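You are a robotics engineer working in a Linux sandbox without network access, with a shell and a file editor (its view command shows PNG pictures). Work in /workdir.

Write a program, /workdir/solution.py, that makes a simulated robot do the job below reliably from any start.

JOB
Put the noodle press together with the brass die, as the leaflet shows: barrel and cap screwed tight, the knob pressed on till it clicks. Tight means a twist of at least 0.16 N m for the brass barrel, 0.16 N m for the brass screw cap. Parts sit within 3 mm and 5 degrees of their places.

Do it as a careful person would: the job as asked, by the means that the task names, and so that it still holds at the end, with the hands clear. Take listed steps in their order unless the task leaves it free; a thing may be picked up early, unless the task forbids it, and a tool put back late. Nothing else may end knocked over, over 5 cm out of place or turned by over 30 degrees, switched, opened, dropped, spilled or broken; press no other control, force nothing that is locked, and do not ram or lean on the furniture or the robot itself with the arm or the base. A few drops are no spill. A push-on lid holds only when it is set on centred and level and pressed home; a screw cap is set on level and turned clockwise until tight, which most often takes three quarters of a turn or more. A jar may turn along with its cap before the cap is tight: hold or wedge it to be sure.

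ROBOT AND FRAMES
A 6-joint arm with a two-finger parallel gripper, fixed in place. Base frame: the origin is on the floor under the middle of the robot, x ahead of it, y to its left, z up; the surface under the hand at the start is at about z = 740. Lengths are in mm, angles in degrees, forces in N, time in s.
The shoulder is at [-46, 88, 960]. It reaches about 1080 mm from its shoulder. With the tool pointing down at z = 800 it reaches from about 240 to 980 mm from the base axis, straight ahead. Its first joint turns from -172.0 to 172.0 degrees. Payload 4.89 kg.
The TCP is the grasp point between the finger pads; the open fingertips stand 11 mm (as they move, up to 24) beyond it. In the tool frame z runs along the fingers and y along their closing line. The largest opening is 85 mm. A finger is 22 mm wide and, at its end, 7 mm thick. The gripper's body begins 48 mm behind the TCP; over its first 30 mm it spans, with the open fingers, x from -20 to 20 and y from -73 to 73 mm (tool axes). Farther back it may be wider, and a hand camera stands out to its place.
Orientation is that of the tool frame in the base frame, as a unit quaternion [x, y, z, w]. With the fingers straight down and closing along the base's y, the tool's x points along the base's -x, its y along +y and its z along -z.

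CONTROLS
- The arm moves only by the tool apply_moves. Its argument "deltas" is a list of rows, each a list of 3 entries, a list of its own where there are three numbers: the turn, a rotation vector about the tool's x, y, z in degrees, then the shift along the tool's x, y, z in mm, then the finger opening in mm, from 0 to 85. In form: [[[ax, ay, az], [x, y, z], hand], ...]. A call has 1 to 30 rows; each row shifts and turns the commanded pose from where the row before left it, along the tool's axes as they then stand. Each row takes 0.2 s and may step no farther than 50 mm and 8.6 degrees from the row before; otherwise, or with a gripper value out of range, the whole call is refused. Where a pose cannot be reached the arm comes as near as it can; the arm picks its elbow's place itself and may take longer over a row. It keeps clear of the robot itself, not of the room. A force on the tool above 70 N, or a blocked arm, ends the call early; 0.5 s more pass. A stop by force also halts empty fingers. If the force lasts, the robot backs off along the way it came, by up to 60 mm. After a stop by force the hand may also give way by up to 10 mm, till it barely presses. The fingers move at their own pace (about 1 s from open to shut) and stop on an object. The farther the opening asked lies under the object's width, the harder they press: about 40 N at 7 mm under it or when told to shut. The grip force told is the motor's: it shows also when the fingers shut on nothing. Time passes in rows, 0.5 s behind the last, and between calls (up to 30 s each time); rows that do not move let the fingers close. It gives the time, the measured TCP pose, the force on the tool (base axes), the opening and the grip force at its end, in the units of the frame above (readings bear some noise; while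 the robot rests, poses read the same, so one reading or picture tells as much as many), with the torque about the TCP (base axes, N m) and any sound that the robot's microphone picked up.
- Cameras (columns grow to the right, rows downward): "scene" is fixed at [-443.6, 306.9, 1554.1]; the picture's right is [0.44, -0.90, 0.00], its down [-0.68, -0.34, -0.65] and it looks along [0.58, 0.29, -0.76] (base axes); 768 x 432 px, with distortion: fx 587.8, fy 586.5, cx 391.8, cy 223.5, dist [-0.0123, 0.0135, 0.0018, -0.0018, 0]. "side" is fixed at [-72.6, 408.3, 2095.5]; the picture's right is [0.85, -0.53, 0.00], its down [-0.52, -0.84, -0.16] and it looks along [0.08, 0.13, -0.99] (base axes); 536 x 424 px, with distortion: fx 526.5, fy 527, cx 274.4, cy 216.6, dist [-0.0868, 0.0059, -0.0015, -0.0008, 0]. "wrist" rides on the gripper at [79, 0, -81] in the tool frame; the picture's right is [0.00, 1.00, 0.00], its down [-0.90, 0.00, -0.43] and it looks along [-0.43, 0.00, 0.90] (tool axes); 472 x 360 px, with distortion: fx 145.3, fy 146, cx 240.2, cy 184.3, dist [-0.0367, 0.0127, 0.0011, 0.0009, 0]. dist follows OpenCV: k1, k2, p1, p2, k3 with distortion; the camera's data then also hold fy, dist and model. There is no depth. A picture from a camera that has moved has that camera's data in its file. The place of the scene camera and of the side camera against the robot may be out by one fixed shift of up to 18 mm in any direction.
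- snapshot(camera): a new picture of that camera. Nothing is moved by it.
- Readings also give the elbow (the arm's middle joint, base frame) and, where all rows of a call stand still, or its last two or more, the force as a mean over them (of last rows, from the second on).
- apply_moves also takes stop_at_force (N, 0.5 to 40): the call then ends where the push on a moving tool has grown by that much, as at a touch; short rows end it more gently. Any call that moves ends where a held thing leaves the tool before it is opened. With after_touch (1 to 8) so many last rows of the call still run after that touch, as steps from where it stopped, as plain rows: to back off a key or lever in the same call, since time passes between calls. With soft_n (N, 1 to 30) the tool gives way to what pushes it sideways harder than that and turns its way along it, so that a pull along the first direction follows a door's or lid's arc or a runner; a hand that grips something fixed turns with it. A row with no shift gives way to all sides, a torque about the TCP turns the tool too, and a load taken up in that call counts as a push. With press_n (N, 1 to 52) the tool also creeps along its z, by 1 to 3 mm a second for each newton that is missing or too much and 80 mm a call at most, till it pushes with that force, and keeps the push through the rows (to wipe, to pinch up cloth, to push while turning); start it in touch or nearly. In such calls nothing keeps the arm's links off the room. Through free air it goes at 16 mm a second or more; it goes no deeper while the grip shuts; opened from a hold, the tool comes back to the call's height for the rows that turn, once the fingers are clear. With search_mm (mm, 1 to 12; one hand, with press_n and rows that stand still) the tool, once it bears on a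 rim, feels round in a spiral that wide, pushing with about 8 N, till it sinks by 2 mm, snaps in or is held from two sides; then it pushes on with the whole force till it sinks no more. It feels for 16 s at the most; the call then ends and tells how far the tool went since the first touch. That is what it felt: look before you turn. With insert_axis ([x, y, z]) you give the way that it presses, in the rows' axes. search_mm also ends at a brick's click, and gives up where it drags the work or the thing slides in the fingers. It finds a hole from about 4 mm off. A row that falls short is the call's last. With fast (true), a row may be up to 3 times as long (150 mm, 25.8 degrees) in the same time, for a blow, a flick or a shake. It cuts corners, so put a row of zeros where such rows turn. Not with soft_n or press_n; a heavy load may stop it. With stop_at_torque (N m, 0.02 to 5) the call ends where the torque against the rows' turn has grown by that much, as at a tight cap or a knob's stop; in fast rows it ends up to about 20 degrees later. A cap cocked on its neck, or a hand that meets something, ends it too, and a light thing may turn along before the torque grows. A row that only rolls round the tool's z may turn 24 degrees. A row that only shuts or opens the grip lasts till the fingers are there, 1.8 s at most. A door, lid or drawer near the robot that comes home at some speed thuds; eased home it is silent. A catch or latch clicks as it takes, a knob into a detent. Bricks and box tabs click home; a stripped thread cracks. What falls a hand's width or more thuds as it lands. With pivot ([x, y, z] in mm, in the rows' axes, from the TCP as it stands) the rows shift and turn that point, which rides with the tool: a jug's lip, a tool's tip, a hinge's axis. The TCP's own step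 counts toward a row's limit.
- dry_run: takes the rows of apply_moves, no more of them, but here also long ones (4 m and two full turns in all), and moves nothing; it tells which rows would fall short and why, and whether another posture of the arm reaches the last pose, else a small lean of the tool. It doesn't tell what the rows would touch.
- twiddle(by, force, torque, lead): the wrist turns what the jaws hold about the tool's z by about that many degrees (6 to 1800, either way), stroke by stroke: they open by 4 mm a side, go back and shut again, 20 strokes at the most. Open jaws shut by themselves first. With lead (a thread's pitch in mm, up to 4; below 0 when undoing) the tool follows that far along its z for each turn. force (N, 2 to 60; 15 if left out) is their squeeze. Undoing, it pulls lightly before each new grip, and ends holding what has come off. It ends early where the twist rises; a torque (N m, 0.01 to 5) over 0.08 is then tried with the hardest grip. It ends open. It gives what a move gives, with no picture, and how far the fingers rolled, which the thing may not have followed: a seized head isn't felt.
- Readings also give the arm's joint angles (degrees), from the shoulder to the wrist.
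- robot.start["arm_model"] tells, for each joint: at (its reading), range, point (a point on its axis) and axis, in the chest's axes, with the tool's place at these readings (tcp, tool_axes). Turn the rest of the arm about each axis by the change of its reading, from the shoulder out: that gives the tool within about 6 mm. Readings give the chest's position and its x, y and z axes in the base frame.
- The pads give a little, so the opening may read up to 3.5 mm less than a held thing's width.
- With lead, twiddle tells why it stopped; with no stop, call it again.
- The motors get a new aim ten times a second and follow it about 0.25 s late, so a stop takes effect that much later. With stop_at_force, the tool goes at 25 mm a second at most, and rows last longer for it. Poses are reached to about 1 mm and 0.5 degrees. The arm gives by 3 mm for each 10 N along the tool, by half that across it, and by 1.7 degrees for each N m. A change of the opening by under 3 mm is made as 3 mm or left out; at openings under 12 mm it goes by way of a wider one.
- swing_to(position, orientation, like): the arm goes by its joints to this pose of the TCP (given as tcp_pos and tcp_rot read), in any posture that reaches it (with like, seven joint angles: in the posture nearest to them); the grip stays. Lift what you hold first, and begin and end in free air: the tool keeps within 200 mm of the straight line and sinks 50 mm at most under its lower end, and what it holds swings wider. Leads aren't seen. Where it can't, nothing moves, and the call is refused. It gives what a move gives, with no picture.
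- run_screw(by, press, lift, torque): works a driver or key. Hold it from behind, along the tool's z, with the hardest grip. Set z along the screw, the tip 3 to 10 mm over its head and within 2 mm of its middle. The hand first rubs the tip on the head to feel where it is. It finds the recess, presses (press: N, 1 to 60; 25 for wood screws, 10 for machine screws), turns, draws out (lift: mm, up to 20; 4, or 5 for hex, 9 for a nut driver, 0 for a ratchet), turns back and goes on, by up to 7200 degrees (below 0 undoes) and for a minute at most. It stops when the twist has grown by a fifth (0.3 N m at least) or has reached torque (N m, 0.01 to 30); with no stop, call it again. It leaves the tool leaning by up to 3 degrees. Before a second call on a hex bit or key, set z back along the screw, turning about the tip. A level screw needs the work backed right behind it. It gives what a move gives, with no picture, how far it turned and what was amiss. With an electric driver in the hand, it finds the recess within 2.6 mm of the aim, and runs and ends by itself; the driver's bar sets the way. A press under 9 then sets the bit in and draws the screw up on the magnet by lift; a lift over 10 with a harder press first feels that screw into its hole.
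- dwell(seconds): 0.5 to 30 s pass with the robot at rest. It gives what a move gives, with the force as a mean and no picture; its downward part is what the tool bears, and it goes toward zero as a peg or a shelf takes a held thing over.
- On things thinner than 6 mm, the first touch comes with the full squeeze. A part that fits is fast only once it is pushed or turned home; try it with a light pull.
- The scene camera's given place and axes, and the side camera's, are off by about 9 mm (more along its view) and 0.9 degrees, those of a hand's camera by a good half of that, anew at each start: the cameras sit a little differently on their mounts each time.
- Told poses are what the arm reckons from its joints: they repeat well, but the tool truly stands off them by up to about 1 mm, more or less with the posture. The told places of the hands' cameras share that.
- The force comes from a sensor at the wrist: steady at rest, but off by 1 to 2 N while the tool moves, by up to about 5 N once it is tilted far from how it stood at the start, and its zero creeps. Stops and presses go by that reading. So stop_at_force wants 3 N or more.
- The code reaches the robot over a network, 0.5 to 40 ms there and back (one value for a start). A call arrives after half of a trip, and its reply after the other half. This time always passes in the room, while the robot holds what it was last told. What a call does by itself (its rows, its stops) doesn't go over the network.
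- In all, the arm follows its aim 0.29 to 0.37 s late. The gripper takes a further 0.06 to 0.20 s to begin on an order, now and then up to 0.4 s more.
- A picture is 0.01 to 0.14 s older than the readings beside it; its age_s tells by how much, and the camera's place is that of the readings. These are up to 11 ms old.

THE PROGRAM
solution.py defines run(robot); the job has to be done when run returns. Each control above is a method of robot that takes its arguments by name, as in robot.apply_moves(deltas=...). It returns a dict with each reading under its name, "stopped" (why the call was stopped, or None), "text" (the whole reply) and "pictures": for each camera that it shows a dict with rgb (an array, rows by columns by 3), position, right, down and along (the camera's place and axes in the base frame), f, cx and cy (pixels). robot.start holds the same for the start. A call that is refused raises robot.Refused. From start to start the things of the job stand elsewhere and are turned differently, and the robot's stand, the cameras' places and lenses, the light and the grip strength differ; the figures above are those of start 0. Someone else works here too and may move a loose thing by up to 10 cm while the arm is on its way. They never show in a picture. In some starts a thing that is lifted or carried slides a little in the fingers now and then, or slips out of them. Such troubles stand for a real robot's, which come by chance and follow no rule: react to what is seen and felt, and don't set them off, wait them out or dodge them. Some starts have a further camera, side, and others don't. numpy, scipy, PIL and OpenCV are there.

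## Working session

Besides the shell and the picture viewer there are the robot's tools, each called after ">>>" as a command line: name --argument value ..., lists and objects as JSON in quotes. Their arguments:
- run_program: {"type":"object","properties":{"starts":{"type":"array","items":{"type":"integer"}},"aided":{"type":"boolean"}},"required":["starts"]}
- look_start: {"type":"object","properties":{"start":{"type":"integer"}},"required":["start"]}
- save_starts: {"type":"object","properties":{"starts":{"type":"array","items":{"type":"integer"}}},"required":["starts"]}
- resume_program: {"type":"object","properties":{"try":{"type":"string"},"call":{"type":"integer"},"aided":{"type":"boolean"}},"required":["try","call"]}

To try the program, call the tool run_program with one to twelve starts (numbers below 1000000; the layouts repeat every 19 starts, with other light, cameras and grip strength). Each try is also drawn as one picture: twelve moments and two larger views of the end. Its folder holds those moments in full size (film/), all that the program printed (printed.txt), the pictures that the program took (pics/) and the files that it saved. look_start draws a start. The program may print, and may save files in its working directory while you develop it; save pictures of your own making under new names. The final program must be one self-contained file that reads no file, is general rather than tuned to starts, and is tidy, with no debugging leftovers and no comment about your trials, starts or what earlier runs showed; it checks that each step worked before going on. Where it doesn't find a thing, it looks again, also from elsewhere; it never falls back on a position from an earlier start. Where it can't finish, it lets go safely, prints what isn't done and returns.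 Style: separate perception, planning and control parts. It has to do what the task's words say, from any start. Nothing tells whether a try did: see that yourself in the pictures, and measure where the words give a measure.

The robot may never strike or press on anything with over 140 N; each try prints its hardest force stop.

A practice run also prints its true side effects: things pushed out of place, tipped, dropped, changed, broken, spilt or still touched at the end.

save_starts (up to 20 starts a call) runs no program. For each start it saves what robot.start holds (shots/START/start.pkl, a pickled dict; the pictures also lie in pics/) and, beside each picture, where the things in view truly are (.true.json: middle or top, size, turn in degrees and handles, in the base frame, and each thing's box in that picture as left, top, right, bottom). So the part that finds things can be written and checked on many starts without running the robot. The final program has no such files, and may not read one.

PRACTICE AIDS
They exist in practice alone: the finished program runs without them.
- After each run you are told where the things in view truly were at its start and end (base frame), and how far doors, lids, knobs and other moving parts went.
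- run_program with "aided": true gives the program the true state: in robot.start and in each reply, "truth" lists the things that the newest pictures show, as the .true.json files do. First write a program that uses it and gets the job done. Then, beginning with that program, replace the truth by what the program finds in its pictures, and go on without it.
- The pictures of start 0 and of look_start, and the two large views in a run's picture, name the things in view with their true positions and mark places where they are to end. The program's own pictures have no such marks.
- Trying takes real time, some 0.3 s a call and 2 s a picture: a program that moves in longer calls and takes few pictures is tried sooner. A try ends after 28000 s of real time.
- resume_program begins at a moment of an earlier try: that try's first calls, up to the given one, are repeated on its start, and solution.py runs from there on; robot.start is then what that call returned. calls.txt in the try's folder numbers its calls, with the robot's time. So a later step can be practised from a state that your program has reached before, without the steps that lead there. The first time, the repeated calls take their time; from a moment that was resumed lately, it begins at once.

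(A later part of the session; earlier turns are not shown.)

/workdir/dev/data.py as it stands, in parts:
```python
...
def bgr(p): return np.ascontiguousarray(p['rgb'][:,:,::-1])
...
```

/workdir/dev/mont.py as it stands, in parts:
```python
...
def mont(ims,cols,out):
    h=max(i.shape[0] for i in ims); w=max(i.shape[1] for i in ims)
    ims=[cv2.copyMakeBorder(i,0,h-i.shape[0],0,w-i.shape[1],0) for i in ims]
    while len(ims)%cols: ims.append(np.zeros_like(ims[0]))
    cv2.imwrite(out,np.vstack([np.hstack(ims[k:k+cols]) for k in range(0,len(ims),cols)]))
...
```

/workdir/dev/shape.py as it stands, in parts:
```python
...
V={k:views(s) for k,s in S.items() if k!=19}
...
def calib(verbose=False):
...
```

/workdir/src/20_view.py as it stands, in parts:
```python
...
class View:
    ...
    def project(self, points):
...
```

```bash
cd /workdir; ls -la . src dev; wc -l src/*.py; cat src/00_head.py src/05_parts.py src/10_geometry.py src/20_view.py
```

```text
.:
total 48
drwxr-xr-x  9 agent agent  4096 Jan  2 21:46 .
drwxr-xr-x 22 root  root   4096 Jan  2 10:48 ..
drwxr-xr-x  2 agent agent  4096 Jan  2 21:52 dev
drwxr-xr-x  2 agent agent  4096 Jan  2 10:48 pics
drwxr-xr-x 22 agent agent  4096 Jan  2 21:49 runs
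drwxr-xr-x 21 agent agent  4096 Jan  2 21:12 shots
-rw-r--r--  1 agent agent 10518 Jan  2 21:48 solution.py
drwxr-xr-x  2 agent agent  4096 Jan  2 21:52 src
drwxr-xr-x  3 agent agent  4096 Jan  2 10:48 start0
drwxr-xr-x  2 agent agent  4096 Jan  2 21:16 v

dev:
total 44
drwxr-xr-x 2 agent agent 4096 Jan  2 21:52 .
drwxr-xr-x 9 agent agent 4096 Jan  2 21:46 ..
-rw-r--r-- 1 agent agent 1463 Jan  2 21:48 collect.py
-rw-r--r-- 1 agent agent  606 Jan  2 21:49 data.py
-rw-r--r-- 1 agent agent  968 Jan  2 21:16 mont.py
-rw-r--r-- 1 agent agent 3041 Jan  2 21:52 shape.py
-rw-r--r-- 1 agent agent  964 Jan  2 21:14 x1.py
-rw-r--r-- 1 agent agent 1197 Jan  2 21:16 x2.py
-rw-r--r-- 1 agent agent 1401 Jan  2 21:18 x3.py
-rw-r--r-- 1 agent agent  728 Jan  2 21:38 x4.py
-rw-r--r-- 1 agent agent 2950 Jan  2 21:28 xlib.py

src:
total 48
drwxr-xr-x 2 agent agent  4096 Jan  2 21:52 .
drwxr-xr-x 9 agent agent  4096 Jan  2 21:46 ..
-rw-r--r-- 1 agent agent   252 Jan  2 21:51 00_head.py
-rw-r--r-- 1 agent agent  1235 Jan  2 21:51 05_parts.py
-rw-r--r-- 1 agent agent  1793 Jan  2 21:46 10_geometry.py
-rw-r--r-- 1 agent agent 10465 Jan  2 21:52 20_view.py
-rw-r--r-- 1 agent agent  2321 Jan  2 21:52 22_calib.py
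-rw-r--r-- 1 agent agent  1254 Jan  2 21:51 28_hand.py
-rw-r--r-- 1 agent agent  3823 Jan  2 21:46 30_kinematics.py
-rw-r--r-- 1 agent agent  3221 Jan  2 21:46 50_arm.py
   14 src/00_head.py
   38 src/05_parts.py
   63 src/10_geometry.py
  211 src/20_view.py
   52 src/22_calib.py
   23 src/28_hand.py
   81 src/30_kinematics.py
   74 src/50_arm.py
  556 total
import re
from dataclasses import dataclass

import cv2
import numpy as np
from scipy import ndimage
from scipy.optimize import least_squares
from scipy.spatial.transform import Rotation


class Trouble(Exception):
    """A step did not work out."""


# ----------------------------------------------------------------------------
# The parts. Each is a solid of revolution: convex pieces of (height, radius).
# ----------------------------------------------------------------------------

@dataclass(frozen=True)
class Part:
    name: str
    colour: str
    pieces: tuple

    @property
    def height(self):
        return max(h for piece in self.pieces for h, _ in piece)

    @property
    def radius(self):
        return max(r for piece in self.pieces for _, r in piece)


@dataclass(frozen=True)
class Pose:
    """Where a part is: the middle of its foot, and its axis from foot to top."""
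    foot: np.ndarray
    axis: np.ndarray

    def point(self, height):
        return self.foot + height * self.axis


STAND = Part("stand", "green", (((0, 68), (6, 68)), ((65, 44), (75, 44))))
DIE = Part("brass die", "brass", (((0, 22), (10, 22)),))
BARREL = Part("barrel", "brass", (((0, 29), (10, 29)), ((10, 26), (75, 26))))
PLUNGER = Part("plunger", "white", (((0, 22), (8, 22)), ((8, 6), (108, 6))))
CAP = Part("cap", "brass", (((0, 29), (14, 29)),))
KNOB = Part("knob", "red", (((0, 12), (14, 12)), ((15, 17), (19, 20), (24, 19), (30, 8))))
NECK_HEIGHT, NECK_RADIUS = 83.0, 24.5


# ----------------------------------------------------------------------------
# Geometry
# ----------------------------------------------------------------------------

UP = np.array([0.0, 0.0, 1.0])


def unit(v):
    return v / np.linalg.norm(v)


def heading(angle):
    """The level unit vector at this angle (degrees) from the base's x."""
    return np.array([np.cos(np.radians(angle)), np.sin(np.radians(angle)), 0.0])


def bearing(v):
    return np.degrees(np.arctan2(v[1], v[0]))


def wrap(angle):
    return (angle + 180.0) % 360.0 - 180.0


def at(xy, z):
    return np.array([xy[0], xy[1], z], float)


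def span(a, b):
    """Distance between two places, seen from above."""
    return float(np.hypot(a[0] - b[0], a[1] - b[1]))


def turn(rotvec):
    """Rotation matrix of a rotation vector in degrees."""
    return Rotation.from_rotvec(rotvec, degrees=True).as_matrix()


def turn_between(a, b):
    """Rotation vector (degrees, in the axes of a) that takes frame a to frame b."""
    return Rotation.from_matrix(a.T @ b).as_rotvec(degrees=True)


def tilt_to(axis):
    """The smallest rotation that takes UP to this axis."""
    normal = np.cross(UP, axis)
    size = np.linalg.norm(normal)
    if size < 1e-9:
        return np.eye(3) if axis[2] > 0 else np.diag([1.0, -1.0, -1.0])
    return turn(normal / size * np.degrees(np.arctan2(size, axis[2])))


def pointing_down(yaw, lean=0.0):
    """Tool axes: camera side toward `yaw`; the fingertips lean toward that side by `lean`."""
    x = heading(yaw)
    return np.column_stack([x, np.cross(-UP, x), -UP]) @ turn([0.0, lean, 0.0])


def finger_reach(opening):
    """How far the fingertips stand beyond the TCP."""
    return float(np.interp(opening, [10, 30, 44, 58, 70, 85], [24.4, 23.7, 22.1, 19.5, 16.3, 10.9]))


# ----------------------------------------------------------------------------
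# Perception
# ----------------------------------------------------------------------------

def ramp(x, low, high):
    return np.clip((x - low) / (high - low), 0.0, 1.0)


def sample(image, pixels):
    """Bilinear lookup at an array (rows, columns, 2) of pixel places."""
    pixels = np.clip(pixels, -1e4, 1e4).astype(np.float32)
    return cv2.remap(image, pixels[..., 0], pixels[..., 1], cv2.INTER_LINEAR, borderValue=0)


def colour_classes(rgb):
    """Soft masks of the materials, judged against the wood of the bench, which fills most of a picture."""
    image = cv2.GaussianBlur(rgb.astype(np.float32), (0, 0), 0.8) + 4.0
    light = np.log(image[..., 1])
    red, blue = np.log(image[..., 0]) - light, np.log(image[..., 2]) - light
    warm = (red > 0.0) & (red < 0.45) & (blue < -0.1) & (blue > -0.65) & (red - blue > 0.2) & (light > 4.0)
    if warm.sum() < 500:
        warm = np.ones_like(warm)
    counts, reds, blues = np.histogram2d(red[warm], blue[warm], 60, [[-0.1, 0.5], [-0.65, -0.05]],
                                         weights=image[..., 1][warm] ** 2)
    i, j = np.unravel_index(ndimage.gaussian_filter(counts, 2.0).argmax(), counts.shape)
    typical = warm & (np.hypot(red - reds[i], blue - blues[j]) < 0.06)
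    if not typical.any():
        typical = warm
    u, v = red - np.median(red[typical]), blue - np.median(blue[typical])
    level = light - np.median(light[typical])
    glare = ramp(image[..., 1], 238, 250) * ramp(level, 0.25, 0.35)
    lit = ramp(level, -1.5, -1.1)
    yellow = ramp(-v, 0.24, 0.46) * ramp(-u, -0.7, -0.5) * ramp(u, -0.3, -0.2)
    classes = {
        "yellow": np.maximum(yellow, glare * ramp(-v, -0.07, 0.0)),
        "brass": np.maximum(yellow, glare),
        "red": ramp(u, 0.2, 0.45) * ramp(v, -0.35, -0.2),
        "green": ramp(-u, 0.14, 0.26) * ramp(v, -0.3, -0.15) * ramp(-v, -0.4, -0.3) * lit,
        "white": ramp(v, 0.05, 0.12) * ramp(u, -0.26, -0.2) * ramp(-u, -0.05, 0.0) * ramp(level, -0.7, -0.4),
        "wood": ramp(-np.hypot(u / 0.8, v), -0.11, -0.07) * ramp(level, -1.1, -0.8) * (1.0 - glare),
    }
    return {name: mask.astype(np.float32) for name, mask in classes.items()}


class View:
    """A picture with its camera model."""

    def __init__(self, picture, mount=np.zeros(6), hand=None):
        self.rgb = picture["rgb"].astype(np.float32)
        self.classes = colour_classes(picture["rgb"])
        self.focal = np.array([picture["f"], picture.get("fy", picture["f"])])
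        self.centre = np.array([picture["cx"], picture["cy"]])
        self.dist = np.array(picture.get("dist", np.zeros(5)), float)
        told = np.column_stack([picture["right"], picture["down"], picture["along"]])
        self.told = np.array(picture["position"], float), Rotation.from_matrix(told).as_matrix()
        self.hand = hand
        self.remount(mount)
        self.mask_hand()

    def remount(self, mount):
        """Applies a shift and a turn, in the camera's axes, to its told place."""
        position, axes = self.told
        self.position, self.axes = position + axes @ mount[:3], axes @ turn(mount[3:])

    def mask_hand(self):
        """Marks the pixels that the hand (given as spheres) leaves clear."""
        height, width = self.rgb.shape[:2]
        clear = np.ones((height // 2, width // 2), bool)
        if self.hand is not None:
            rays = self.rays(np.dstack(np.meshgrid(np.arange(0.5, width, 2), np.arange(0.5, height, 2))))
            for *middle, radius in self.hand:
                offset = np.array(middle) - self.position
                if offset @ offset > (radius + 8.0) ** 2:
                    clear &= rays @ offset < np.sqrt(offset @ offset - radius ** 2)
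        self.clear = cv2.resize(clear.astype(np.float32), (width, height))
        self.clear[[0, 1, -2, -1], :] = self.clear[:, [0, 1, -2, -1]] = 0.0

    def project(self, points):
        local = (points - self.position) @ self.axes
        depth = np.maximum(local[..., 2], 0.3 * np.hypot(local[..., 0], local[..., 1]) + 1e-6)
        x, y = local[..., 0] / depth, local[..., 1] / depth
        k1, k2, p1, p2, k3 = self.dist
        r2 = x * x + y * y
        scale = 1.0 + r2 * (k1 + r2 * (k2 + r2 * k3))
        return np.stack([x * scale + 2 * p1 * x * y + p2 * (r2 + 2 * x * x),
                         y * scale + 2 * p2 * x * y + p1 * (r2 + 2 * y * y)], -1) * self.focal + self.centre

    def rays(self, pixels):
        flat = ((pixels - self.centre) / self.focal).reshape(-1, 1, 2)
        flat = cv2.undistortPoints(flat, np.eye(3), self.dist).reshape(-1, 2)
        rays = np.column_stack([flat, np.ones(len(flat))]) @ self.axes.T
        return (rays / np.linalg.norm(rays, axis=1, keepdims=True)).reshape(pixels.shape[:-1] + (3,))

    def on_level(self, pixel, z):
        """Where a pixel's ray meets this height; None if it looks too flat."""
        ray = self.rays(np.asarray(pixel, float))
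        return self.position + ray * (z - self.position[2]) / ray[2] if ray[2] < -0.25 else None


def circle(pose, height, radius, count=48):
    angles = np.linspace(0.0, 2 * np.pi, count, endpoint=False)
    flat = np.column_stack([radius * np.cos(angles), radius * np.sin(angles), np.full(count, height)])
    return pose.foot + flat @ tilt_to(pose.axis).T


def hulls(view, part, pose):
    """For each convex piece, the points of its surface that form its outline in this view."""
    result = []
    for piece in part.pieces:
        points = np.vstack([circle(pose, h, r) for h, r in piece])
        sight = (points - view.position) @ tilt_to(unit(points.mean(0) - view.position))
        flat = 100.0 * sight[:, :2] / np.maximum(sight[:, 2:], 1.0)
        result.append(points[cv2.convexHull(flat.astype(np.float32), returnPoints=False)[:, 0]])
    return result


def outline(view, part, pose):
    """Points on the part's silhouette, with their outward directions in the picture."""
    loops = hulls(view, part, pose)
    polygons = [view.project(loop).astype(np.float32) for loop in loops]
    points, normals = [], []
    for index, (loop, polygon) in enumerate(zip(loops, polygons)):
        closed = np.vstack([loop, loop[:1]])
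        run = np.r_[0.0, np.cumsum(np.linalg.norm(np.diff(view.project(closed), axis=0), axis=1))]
        stops = np.linspace(0.0, run[-1], int(np.clip(run[-1] / 2.0, 24, 100)), endpoint=False)
        dense = np.column_stack([np.interp(stops, run, closed[:, k]) for k in range(3)])
        pixels = view.project(dense)
        tangent = np.roll(pixels, -1, 0) - np.roll(pixels, 1, 0)
        normal = tangent[:, ::-1] * [1.0, -1.0] / (np.linalg.norm(tangent, axis=1, keepdims=True) + 1e-9)
        normal *= np.sign(np.sum(normal * (pixels - pixels.mean(0))))
        keep = sample(view.clear, pixels[None])[0] > 0.5
        for other in polygons[:index] + polygons[index + 1:]:
            keep &= np.array([cv2.pointPolygonTest(other, (x, y), True) < -0.3 for x, y in pixels])
        points.append(dense[keep])
        normals.append(normal[keep])
    return np.vstack(points), np.vstack(normals)


@dataclass
class Edges:
    """Model points, the pixels where the picture shows them, and along which direction that was sought."""
    view: View
    points: np.ndarray
    pixels: np.ndarray
    normals: np.ndarray
    weights: np.ndarray

    def errors(self, points):
        return np.sum((self.view.project(points) - self.pixels) * self.normals, axis=1)


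def find_edges(view, part, pose, reach):
    """Seeks the outline within `reach` pixels: by colour class from afar, by contrast when near."""
    points, normals = outline(view, part, pose)
    if not len(points):
        return Edges(view, points, np.zeros((0, 2)), normals, np.zeros(0))
    pixels = view.project(points)
    steps = np.arange(-reach - 2.0, reach + 2.01, 0.25)
    lines = pixels[:, None] + normals[:, None] * steps[None, :, None]
    if reach > 2.0:
        strength = -ndimage.gaussian_filter1d(sample(view.classes[part.colour], lines), 4.0, order=1) / 0.08
    else:
        slope = ndimage.gaussian_filter1d(sample(view.rgb, lines), 2.0, axis=1, order=1) * 4.0
        grey = slope.mean(axis=2, keepdims=True)
        strength = np.sqrt(grey[..., 0] ** 2 + 4.0 * np.sum((slope - grey) ** 2, axis=2)) / 20.0
    best = np.argmax(strength * np.exp(-0.5 * (steps / reach) ** 2), axis=1)
    rows = np.arange(len(best))
    for _ in range(3):
        best = np.clip(best, 1, len(steps) - 2)
        best = best - 1 + np.argmax(strength[rows[:, None], best[:, None] + [-1, 0, 1]], axis=1)
    best = np.clip(best, 1, len(steps) - 2)
    before, peak, after = (strength[rows, best + k] for k in (-1, 0, 1))
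    offset = steps[best] + 0.125 * np.clip((after - before) / np.maximum(2 * peak - before - after, 1e-6), -1, 1)
    weights = ramp(peak, 0.2, 0.8) * (np.abs(offset) <= reach + 0.5)
    return Edges(view, points, pixels + normals * offset[:, None], normals, weights)


def solve_edges(groups, make_pose, start, stiffness):
    """Adjusts the parameters of a pose so that its edge points fall on the edges found."""
    origin = make_pose(start)
    back = tilt_to(origin.axis)

    def errors(values):
        pose = make_pose(values)
        moved = tilt_to(back.T @ pose.axis)
        rotation = back @ moved @ back.T
        return np.concatenate([g.weights * g.errors(pose.foot + (g.points - origin.foot) @ rotation.T)
                               for g in groups] + [(values - start) * stiffness])

    return least_squares(errors, start, loss="soft_l1", f_scale=0.4, max_nfev=12).x


def agreement(groups):
    """The share of an outline that has an edge of the picture within a pixel."""
    agrees = np.concatenate([(np.abs(g.errors(g.points)) < 1.0) & (g.weights > 0.2) for g in groups])
    return float(agrees.mean()) if len(agrees) > 8 else 0.0


def fit(views, part, make_pose, start, reaches=(6.0, 4.0, 3.0, 1.5, 1.0), stiffness=0.05):
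    """Fits the part's outline. Returns the parameters and the share of the outline that agrees."""
    values = np.array(start, float)
    for reach in reaches:
        groups = [find_edges(view, part, make_pose(values), reach) for view in views]
        values = solve_edges(groups, make_pose, values, stiffness)
    return values, agreement([find_edges(view, part, make_pose(values), 1.5) for view in views])


def standing(level):
    return lambda values: Pose(at(values, level), UP)
```

```bash
cd /workdir; cat src/22_calib.py src/28_hand.py src/30_kinematics.py src/50_arm.py; cat dev/data.py dev/shape.py dev/mont.py dev/collect.py
```

```text
def find_neck(view, pose, reach):
    """Seeks the middle line of the stand's brass neck, a thin warm ring on green."""
    points = circle(pose, NECK_HEIGHT, NECK_RADIUS)
    pixels = view.project(points)
    across = view.project(circle(pose, NECK_HEIGHT, NECK_RADIUS + 1.0)) - pixels
    normals = across / np.linalg.norm(across, axis=1, keepdims=True)
    steps = np.arange(-reach, reach + 0.01, 0.25)
    colour = sample(view.rgb, pixels[:, None] + normals[:, None] * steps[None, :, None])
    warmth = colour[..., 0] - 0.5 * (colour[..., 1] + colour[..., 2])
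    warmth -= np.maximum(warmth[:, :1], warmth[:, -1:])
    peak = warmth.max(axis=1)
    ridge = np.maximum(warmth - 0.3 * peak[:, None], 0.0) + 1e-6
    offset = ridge @ steps / ridge.sum(axis=1)
    weights = ramp(peak, 8.0, 25.0) * (sample(view.clear, pixels[None])[0] > 0.5)
    return Edges(view, points, pixels + normals * offset[:, None], normals, weights)


def stand_edges(view, pose, reach):
    """The stand's outline, and its neck where the camera looks straight down on it."""
    groups = [find_edges(view, STAND, pose, reach)]
    if reach <= 3.0 and span(view.position, pose.foot) < 35.0:
        groups.append(find_neck(view, pose, 5.0))
    return groups


def calibrate(views, place, level):
    """Finds how the hand camera really sits, from views of the stand all round.

    Returns the mount correction, the stand's place and the worst view's agreement with them."""
    values = np.r_[place[:2], np.zeros(6)]
    stiffness = np.array([0.0, 0.0, 0.05, 0.05, 0.05, 0.5, 0.5, 0.5])

    def apply(values):
        for view in views:
            view.remount(values[2:])
        return Pose(at(values, level), UP)

    for reach in (12.0, 8.0, 4.0, 3.0, 1.5, 1.0):
        pose = apply(values)
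        groups = [g for view in views for g in stand_edges(view, pose, reach)]

        def errors(values):
            shift = apply(values).foot - pose.foot
            return np.concatenate([g.weights * g.errors(g.points + shift) for g in groups] + [values * stiffness])

        values = least_squares(errors, values, loss="soft_l1", f_scale=0.3, max_nfev=15).x
    pose = apply(values)
    for view in views:
        view.mask_hand()
    return values[2:], pose, min(agreement([find_edges(view, STAND, pose, 1.5)]) for view in views)


# ----------------------------------------------------------------------------
# Planning
# ----------------------------------------------------------------------------

def hand_spheres(opening):
    """The hand as spheres (x, y, z, radius) in the tool frame."""
    half, tip = opening / 2.0, finger_reach(opening)
    finger = [(x, half + 3.5, tip - back, 4.5) for x in (-7.5, 0.0, 7.5) for back in (4.0, 10.0)]
    finger += [(x, half + side, tip - back, radius) for x in (-6.0, 6.0) for side, back, radius in
               ((5.0, 18.0, 6.5), (6.5, 27.0, 7.5), (8.0, 36.0, 9.0), (20.0, 46.0, 12.0))]
    finger += [(x, y, z, radius) for x in (-8.0, 8.0) for y, z, radius in
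               ((half + 3.0, tip - 48.0, 12.0), (half / 2 + 8.0, tip - 62.0, 13.0),
                (max(half + 20.0, 48.0), -50.0, 13.0), (max(half + 16.0, 50.0), -70.0, 15.0))]
    finger += [(0.0, 18.0, -68.0, 21.0), (0.0, 38.0, -75.0, 20.0)]
    body = [(0, 0, -110, 42), (0, 0, -150, 42), (0, 0, -195, 42), (-47, 0, -102, 29),
            (84, 0, -92, 23), (56, 0, -108, 13)]
    return np.array(finger + [(x, -y, z, r) for x, y, z, r in finger] + body, float)


def placed(spheres, pos, rot):
    return np.column_stack([pos + spheres[:, :3] @ rot.T, spheres[:, 3]])


class Kinematics:
    """Closed-form model of the arm with its elbow up, built from the told joint axes."""

    def __init__(self, start):
        model = start["arm_model"]
        points = np.array(model["point"]) + start["chest position"]
        axes = np.array(model["axis"])
        tcp = np.array(model["tcp"]) + start["chest position"]
        side, tool_z = unit(axes[1]), unit(axes[6])
        wrist = points[6] + tool_z * ((points[5] - points[6]) @ tool_z)

        def across(v):
            return np.linalg.norm(v - side * (v @ side))

        self.base = at(points[0], points[1][2])
        self.upper = across(points[3] - points[1])
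        self.fore = across(points[4] - points[3])
        self.offset = (wrist - self.base) @ side
        self.link = across(wrist - points[4])
        self.tool = np.linalg.norm(tcp - wrist)
        self.limits = np.array(model["range"])[[0, 3, 6]]

    def swivel(self, point):
        """Angle of the first joint that puts the wrist over this point."""
        distance = max(span(point, self.base), self.offset + 1.0)
        return bearing(point - self.base) - np.degrees(np.arcsin(self.offset / distance))

    def yaw(self, point, spin):
        """Yaw of a hand over this point when the last joint reads `spin`."""
        return self.swivel(point) + 180.0 - spin

    def solve(self, pos, rot):
        """(last joint's angle, elbow and wrist centres) for a pose; None if it is out of reach."""
        wrist = pos - self.tool * rot[:, 2]
        swivel = self.swivel(wrist)
        out, side = heading(swivel), heading(swivel + 90.0)
        link = unit(np.cross(rot[:, 2], side))
        bend = wrist - self.link * link
        ahead, height = (bend - self.base) @ out, bend[2] - self.base[2]
        stretch = np.hypot(ahead, height)
        cosine = (stretch ** 2 - self.upper ** 2 - self.fore ** 2) / (2 * self.upper * self.fore)
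        elbow_angle = np.degrees(np.arccos(np.clip(cosine, -1.0, 1.0)))
        spin = np.degrees(np.arctan2(np.cross(-link, rot[:, 0]) @ rot[:, 2], -link @ rot[:, 0]))
        angles = np.array([wrap(swivel), elbow_angle, spin])
        margins = np.array([5.0, 10.0, 6.0])
        if ahead < 0 or np.any(angles < self.limits[:, 0] + margins) \
                or np.any(angles > self.limits[:, 1] - margins):
            return None
        rise = np.arctan2(height, ahead) + np.arcsin(self.fore * np.sin(np.radians(elbow_angle)) / stretch)
        elbow = self.base + self.upper * (np.cos(rise) * out + np.sin(rise) * UP)
        return spin, np.array([elbow, self.base + ahead * out + height * UP, bend, wrist])

    def reaches(self, pos, rot):
        return self.solve(pos, rot) is not None

    def within_reach(self, pos, rot):
        """The position itself, or the nearest one toward the base that the arm can reach."""
        inward = unit(at(self.base - pos, 0.0))
        for pull in np.arange(0.0, 250.0, 5.0):
            if self.reaches(pos + pull * inward, rot):
                return pos + pull * inward
        return pos

    def between(self, start, end):
        """A function giving the poses from one pose to another, the way round the last joint allows."""
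        def split(pos, rot):
            tilt = tilt_to(-rot[:, 2])
            neutral = self.yaw(pos - self.tool * rot[:, 2], 0.0)
            yaw = neutral + wrap(bearing((tilt.T @ rot)[:, 0]) - neutral)
            return np.r_[pos, Rotation.from_matrix(tilt).as_rotvec(degrees=True), yaw]

        first, last = split(*start), split(*end)

        def pose(fraction):
            mix = first + fraction * (last - first)
            return mix[:3], turn(mix[3:6]) @ pointing_down(mix[6])

        turned = np.linalg.norm(last[3:6] - first[3:6]) + abs(last[6] - first[6])
        return pose, np.linalg.norm(last[:3] - first[:3]), turned


class Arm:
    """Moves in base coordinates, keeping track of the commanded pose."""

    def __init__(self, robot):
        self.robot = robot
        self.kin = Kinematics(robot.start)
        self.sounds = []
        self._read(robot.start)
        self.jaw = min(85.0, self.opening)
        self.aim = (self.pos, self.rot)

    def _read(self, reply):
        self.pos = np.array(reply["tcp_pos"], float)
        self.rot = Rotation.from_quat(reply["tcp_rot"]).as_matrix()
        self.opening = reply["opening"]
        self.force = np.array(reply.get("mean force", reply["ft_force"]), float)
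        self.torque = np.array(reply["torque"], float)
        self.sounds += re.findall(r"heard: (.*)", reply["text"])
        self.reply = reply
        return reply

    def _row(self, turned=(0, 0, 0), shift=(0, 0, 0)):
        return [[float(v) for v in turned], [float(v) for v in shift], float(self.jaw)]

    def _send(self, rows, **options):
        for first in range(0, len(rows), 30):
            reply = self._read(self.robot.apply_moves(deltas=rows[first:first + 30], **options))
            if reply["stopped"]:
                return reply["stopped"]
        return None

    def _rows(self, pos, rot, step, eased):
        pose, length, turned = self.kin.between(self.aim, (pos, rot))
        count = max(1, int(np.ceil(max(length / step, turned / 8.4))))
        weights = np.r_[0.3, 0.6, np.ones(count - 1), 0.6, 0.3] if eased and count > 1 else np.ones(count)
        rows, (last_pos, last_rot) = [], self.aim
        for fraction in np.cumsum(weights) / weights.sum():
            next_pos, next_rot = pose(fraction)
            rows.append(self._row(turn_between(last_rot, next_rot), last_rot.T @ (next_pos - last_pos)))
            last_pos, last_rot = next_pos, next_rot
        return rows

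    def move(self, pos, rot=None, step=45.0):
        """A move through free air; it ends at rest."""
        rot = self.aim[1] if rot is None else rot
        stopped = self._send(self._rows(pos, rot, step, eased=True) + [self._row()])
        miss, twist = self.pos - pos, turn_between(rot, self.rot)
        if stopped or np.linalg.norm(miss) > 6.0:
            self.aim = (self.pos, self.rot)
            if stopped or np.linalg.norm(miss) > 15.0:
                raise Trouble(f"a move fell short ({stopped})")
            return
        trust = 0.8 if np.linalg.norm(miss) > 0.8 else 0.4
        self.aim = (pos + trust * miss, rot @ turn(twist * (0.8 if np.linalg.norm(twist) > 0.45 else 0.3)))

    def feel(self, pos, force, step=3.0):
        """A slow straight move that ends at a touch. Returns whether it touched."""
        origin, rot = self.aim
        stopped = self._send(self._rows(pos, rot, step, eased=False), stop_at_force=force)
        way = unit(pos - origin)
        self.aim = (origin + way * ((self.pos - origin) @ way) if stopped else pos, rot)
        return bool(stopped)

    def set_jaw(self, opening):
        self.jaw = float(np.clip(opening, 0.0, 85.0))
        self._send([self._row()])

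    def rest(self):
        self._read(self.robot.dwell(seconds=0.5))

    def picture(self, camera="wrist"):
        return self.robot.snapshot(camera=camera)["pictures"][camera]


import pickle,glob,re,numpy as np,cv2,sys
sys.path.insert(0,'/workdir/dev')
from mont import mont
def sets():
    out={}
    for f in sorted(glob.glob('/workdir/runs/*/data.pkl')):
        out[int(re.search(r'start(\d+)',f).group(1))]=pickle.load(open(f,'rb'))
    return out
def bgr(p): return np.ascontiguousarray(p['rgb'][:,:,::-1])
def lib(*parts):
    import types
    m=types.ModuleType('sol'); sys.modules['sol']=m
    src=''.join(open(f).read() for f in sorted(glob.glob('/workdir/src/*.py')))
    open('/tmp/sol.py','w').write(src)
    exec(compile(src,'/tmp/sol.py','exec'),m.__dict__); return m
import sys,time; sys.path.insert(0,'/workdir/dev')
from data import *
from scipy.optimize import least_squares
M=lib(); S=sets()
def views(s): return [M.View(d['pic'],hand=M.placed(M.hand_spheres(85),d['pos'],d['rot'])) for d in s['D']]
V={k:views(s) for k,s in S.items() if k!=19}
def shape_jac(part,pose,g):
    """d error / d (h,r) of every profile vertex"""
    verts=[(i,j) for i,p in enumerate(part.pieces) for j in range(len(p))]
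    d=g.points-pose.foot; h=d@pose.axis; rad=d-h[:,None]*pose.axis; r=np.linalg.norm(rad,axis=1); rad/=r[:,None]
    e0=g.errors(g.points); eh=(g.errors(g.points+.01*pose.axis)-e0)/.01; er=(g.errors(g.points+.01*rad)-e0)/.01
    J=np.zeros((len(h),2*len(verts)))
    for n in range(len(h)):
        best=None
        for i,p in enumerate(part.pieces):
            for j in range(len(p)-1):
                a,b=np.array(p[j],float),np.array(p[j+1],float); t=np.clip((np.array([h[n],r[n]])-a)@(b-a)/((b-a)@(b-a)),0,1)
                dd=np.linalg.norm(a+t*(b-a)-[h[n],r[n]])
                if best is None or dd<best[0]: best=(dd,verts.index((i,j)),t)
        _,k,t=best
        J[n,2*k:2*k+4]=[(1-t)*eh[n],(1-t)*er[n],t*eh[n],t*er[n]]
    return J
def update(part,x):
    it=iter(x.reshape(-1,2)); return M.Part(part.name,part.colour,tuple(tuple(tuple(np.round(np.array(v)+next(it),2).tolist()) for v in p) for p in part.pieces))
def calib(verbose=False):
    R={}
    for k,vs in V.items():
        T=np.array(S[k]['D'][0]['truth']['press stand']['centre'])
        m,pose,ag=M.calibrate(vs[:6],T+[2,-2,0],740.); R[k]=(m,pose)
        for v in vs[6:]: v.remount(m); v.mask_hand()
        if verbose:
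            res=[np.round(np.sqrt(np.average(np.minimum(g.errors(g.points)**2,1),weights=g.weights)),2) for v in vs[:6] for g in M.stand_edges(v,pose,1.0)]
            print(k,np.round(m,2),np.round(pose.foot[:2]-T[:2],2),round(ag,2),*res)
    return R
if __name__=='__main__':
  for it in range(3):
    R=calib(it==2); rows=[]
    for k,vs in V.items():
        m,pose=R[k]; blocks=[]
        for v in vs[:6]:
            for n,g in enumerate(M.stand_edges(v,pose,1.5)):
                e=g.errors(g.points); N=np.zeros((len(e),8))
                for a in range(2): N[:,a]=(g.errors(g.points+np.eye(3)[a]*.01)-e)/.01
                for a in range(6): v.remount(m+np.eye(6)[a]*.01); N[:,2+a]=(g.errors(g.points)-e)/.01
                v.remount(m)
                J=np.zeros((len(e),sum(map(len,M.STAND.pieces))*2+1))
                if n==0: J[:,:-1]=shape_jac(M.STAND,pose,g)
                else: J[:,-1]=(g.errors(M.circle(pose,83,M.NECK_RADIUS+.01))-e)/.01
                w=g.weights/np.sqrt(1+(e/.3)**2)
                blocks.append(np.column_stack([e,J,N])*w[:,None])
        B=np.vstack(blocks); N=B[:,-8:]; B=B[:,:-8]; rows.append(B-N@np.linalg.lstsq(N,B,rcond=None)[0])
    B=np.vstack(rows); J=B[:,1:]; reg=np.eye(J.shape[1])*.5; reg[1,1]=reg[0,0]=1e4
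    x=-np.linalg.solve(J.T@J+reg,J.T@B[:,0]); M.STAND=update(M.STAND,x[:-1]); M.NECK_RADIUS+=x[-1]; print(M.STAND.pieces,M.NECK_RADIUS)
import sys,cv2,numpy as np,pickle
def load(f):
    if f.endswith('.pkl'):
        d=pickle.load(open(f,'rb')); return np.ascontiguousarray(d['pic']['rgb'][:,:,::-1])
    return cv2.imread(f)
def mont(ims,cols,out):
    h=max(i.shape[0] for i in ims); w=max(i.shape[1] for i in ims)
    ims=[cv2.copyMakeBorder(i,0,h-i.shape[0],0,w-i.shape[1],0) for i in ims]
    while len(ims)%cols: ims.append(np.zeros_like(ims[0]))
    cv2.imwrite(out,np.vstack([np.hstack(ims[k:k+cols]) for k in range(0,len(ims),cols)]))
if __name__=='__main__':
    out,cols,sc,crop=sys.argv[1],int(sys.argv[2]),float(sys.argv[3]),sys.argv[4]
    ims=[]
    for f in sys.argv[5:]:
        i=load(f)
        if crop!='-':
            l,t,r,b=map(int,crop.split(',')); i=i[t:b,l:r]
        i=cv2.resize(i,None,fx=sc,fy=sc,interpolation=cv2.INTER_CUBIC if sc>1 else cv2.INTER_AREA)
        cv2.putText(i,f.split('/')[-1][:20],(2,12),0,.45,(255,255,0),1)
        ims.append(i)
    mont(ims,cols,out)
import pickle
def run(robot):
    arm=Arm(robot); kin=arm.kin
    T={t['name']:t for t in robot.start['truth']}
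    D=[]
    def snap(name):
        r=robot.snapshot(camera='wrist')
        for t in r['truth']: T[t['name']]=t
        sol=kin.solve(arm.pos,arm.rot)
        D.append(dict(name=name,pic=r['pictures']['wrist'],pos=arm.pos,rot=arm.rot,opening=arm.opening,truth=dict(T),seen=[t['name'] for t in r['truth']]))
    S=np.array(T['press stand']['centre'])
    arm.move(at(arm.pos,max(arm.pos[2],1030)))
    def over(P,spin,out,z):
        R=pointing_down(kin.yaw(P,spin))
        return kin.within_reach(at(P+R[:,0]*(out-79),z),R),R
    p,R=over(S,-90,190,1030); arm.move(p,R)
    for spin in (-90,0,90):
        arm.move(*over(S,spin,190,985)); snap(f'high{spin}')
    for spin in (130,0,-130):
        arm.move(*over(S,spin,0,890)); snap(f'low{spin}')
    for n,h in (('brass noodle die',10),('brass barrel',75),('plunger',108),('brass screw cap',14),('red knob',30)):
        P=np.array(T[n]['centre'])
        spin=0 if span(P,kin.base)<780 else 70
        p,R=over(P,spin,0,890); arm.move(p,R); snap('top '+n)
        P=np.array(T[n]['centre'])
        p=kin.within_reach(at(P,890),R); arm.move(p,R)
        near=min(span(p,T[k]['centre']) for k in ('plunger','press stand','brass barrel') if k!=n)
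        if near>140: arm.move(at(p,740+h+35))
        snap('hover '+n); arm.move(p)
    pickle.dump(dict(start=robot.start,D=D),open('data.pkl','wb'))
```

```bash
cd /workdir; python3 - <<'E'
import re
s=open('src/05_parts.py').read()
s=s.replace('(((0, 68), (6, 68)), ((65, 44), (75, 44)))','(((0, 68), (8, 68)), ((65, 44), (73, 44), (75, 42)))').replace('83.0, 24.5','83.0, 23.6')
open('src/05_parts.py','w').write(s)
E
cat > dev/shape2.py <<'E'
from shape import *
import shape
R=calib(True)
names={'brass noodle die':'DIE','brass barrel':'BARREL','plunger':'PLUNGER','brass screw cap':'CAP','red knob':'KNOB'}
for n,(nm,var) in enumerate(names.items()):
    ims=[]
    for k,vs in V.items():
        for i in (6+2*n,7+2*n):
            v=vs[i]; t=S[k]['D'][i]['truth'][nm]; c=np.array(t['centre'],float)
            px=v.project(c); d=np.linalg.norm(c-v.position); r=int(145/d*(65 if var in('BARREL','PLUNGER') else 40))+2
            im=cv2.getRectSubPix(bgr(S[k]['D'][i]['pic']),(2*r,2*r),tuple(map(float,px)))
            ims.append(cv2.resize(im,(240,240),interpolation=cv2.INTER_CUBIC))
    mont(ims,7,f'/workdir/v/p_{var}.png')
E
cd dev; python3 shape2.py
```

```text
11 [ 2.02 -2.61 -0.72 -0.57  0.38 -0.31] [-0.57  0.03] 0.99 0.27 0.28 0.29 0.16 0.59 0.22 0.2 0.16 0.47
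2 [-2.74  0.04  3.23  0.05  0.22 -0.04] [-0.62  0.3 ] 0.99 0.28 0.29 0.25 0.15 0.26 0.15 0.13 0.15 0.27
17 [-6.57  3.11 -8.19 -0.05 -0.22  0.16] [-0.13  0.06] 0.98 0.36 0.31 0.33 0.16 0.46 0.18 0.26 0.14 0.33
20 [ 1.44 -2.78  9.49 -0.24  0.4   0.15] [0.35 0.51] 0.97 0.29 0.29 0.33 0.18 0.17 0.17 0.31 0.2 0.14
22 [-0.58 -1.17 -8.23  0.19  0.3   0.24] [-0.02  0.09] 0.99 0.29 0.28 0.27 0.13 0.21 0.19 0.32 0.14 0.33
23 [ 0.94  3.22 10.86 -0.19  0.08 -0.26] [-0.76  0.83] 0.96 0.3 0.32 0.32 0.22 0.52 0.21 0.23 0.19 0.58
27 [-3.34  0.86 -7.23 -0.03  0.69 -0.69] [ 0.47 -0.79] 0.95 0.37 0.31 0.36 0.23 0.36 0.25 0.25 0.22 0.34
29 [-0.63 -0.78  5.17 -0.5   0.19 -0.05] [-0.12  0.02] 0.99 0.28 0.26 0.31 0.14 0.27 0.17 0.26 0.15 0.39
31 [-2.39 -7.08  8.75 -0.08  0.19 -0.23] [0.2  0.39] 0.98 0.3 0.27 0.29 0.16 0.45 0.2 0.2 0.18 0.49
33 [-1.95  2.41  7.13 -0.16 -0.43  0.41] [-0.98 -0.3 ] 0.98 0.29 0.3 0.33 0.14 0.25 0.22 0.21 0.21 0.13
34 [-4.89 -3.8   0.5  -0.54  0.01 -0.59] [0.6  0.19] 0.98 0.25 0.28 0.29 0.16 0.13 0.16 0.26 0.16 0.22
```

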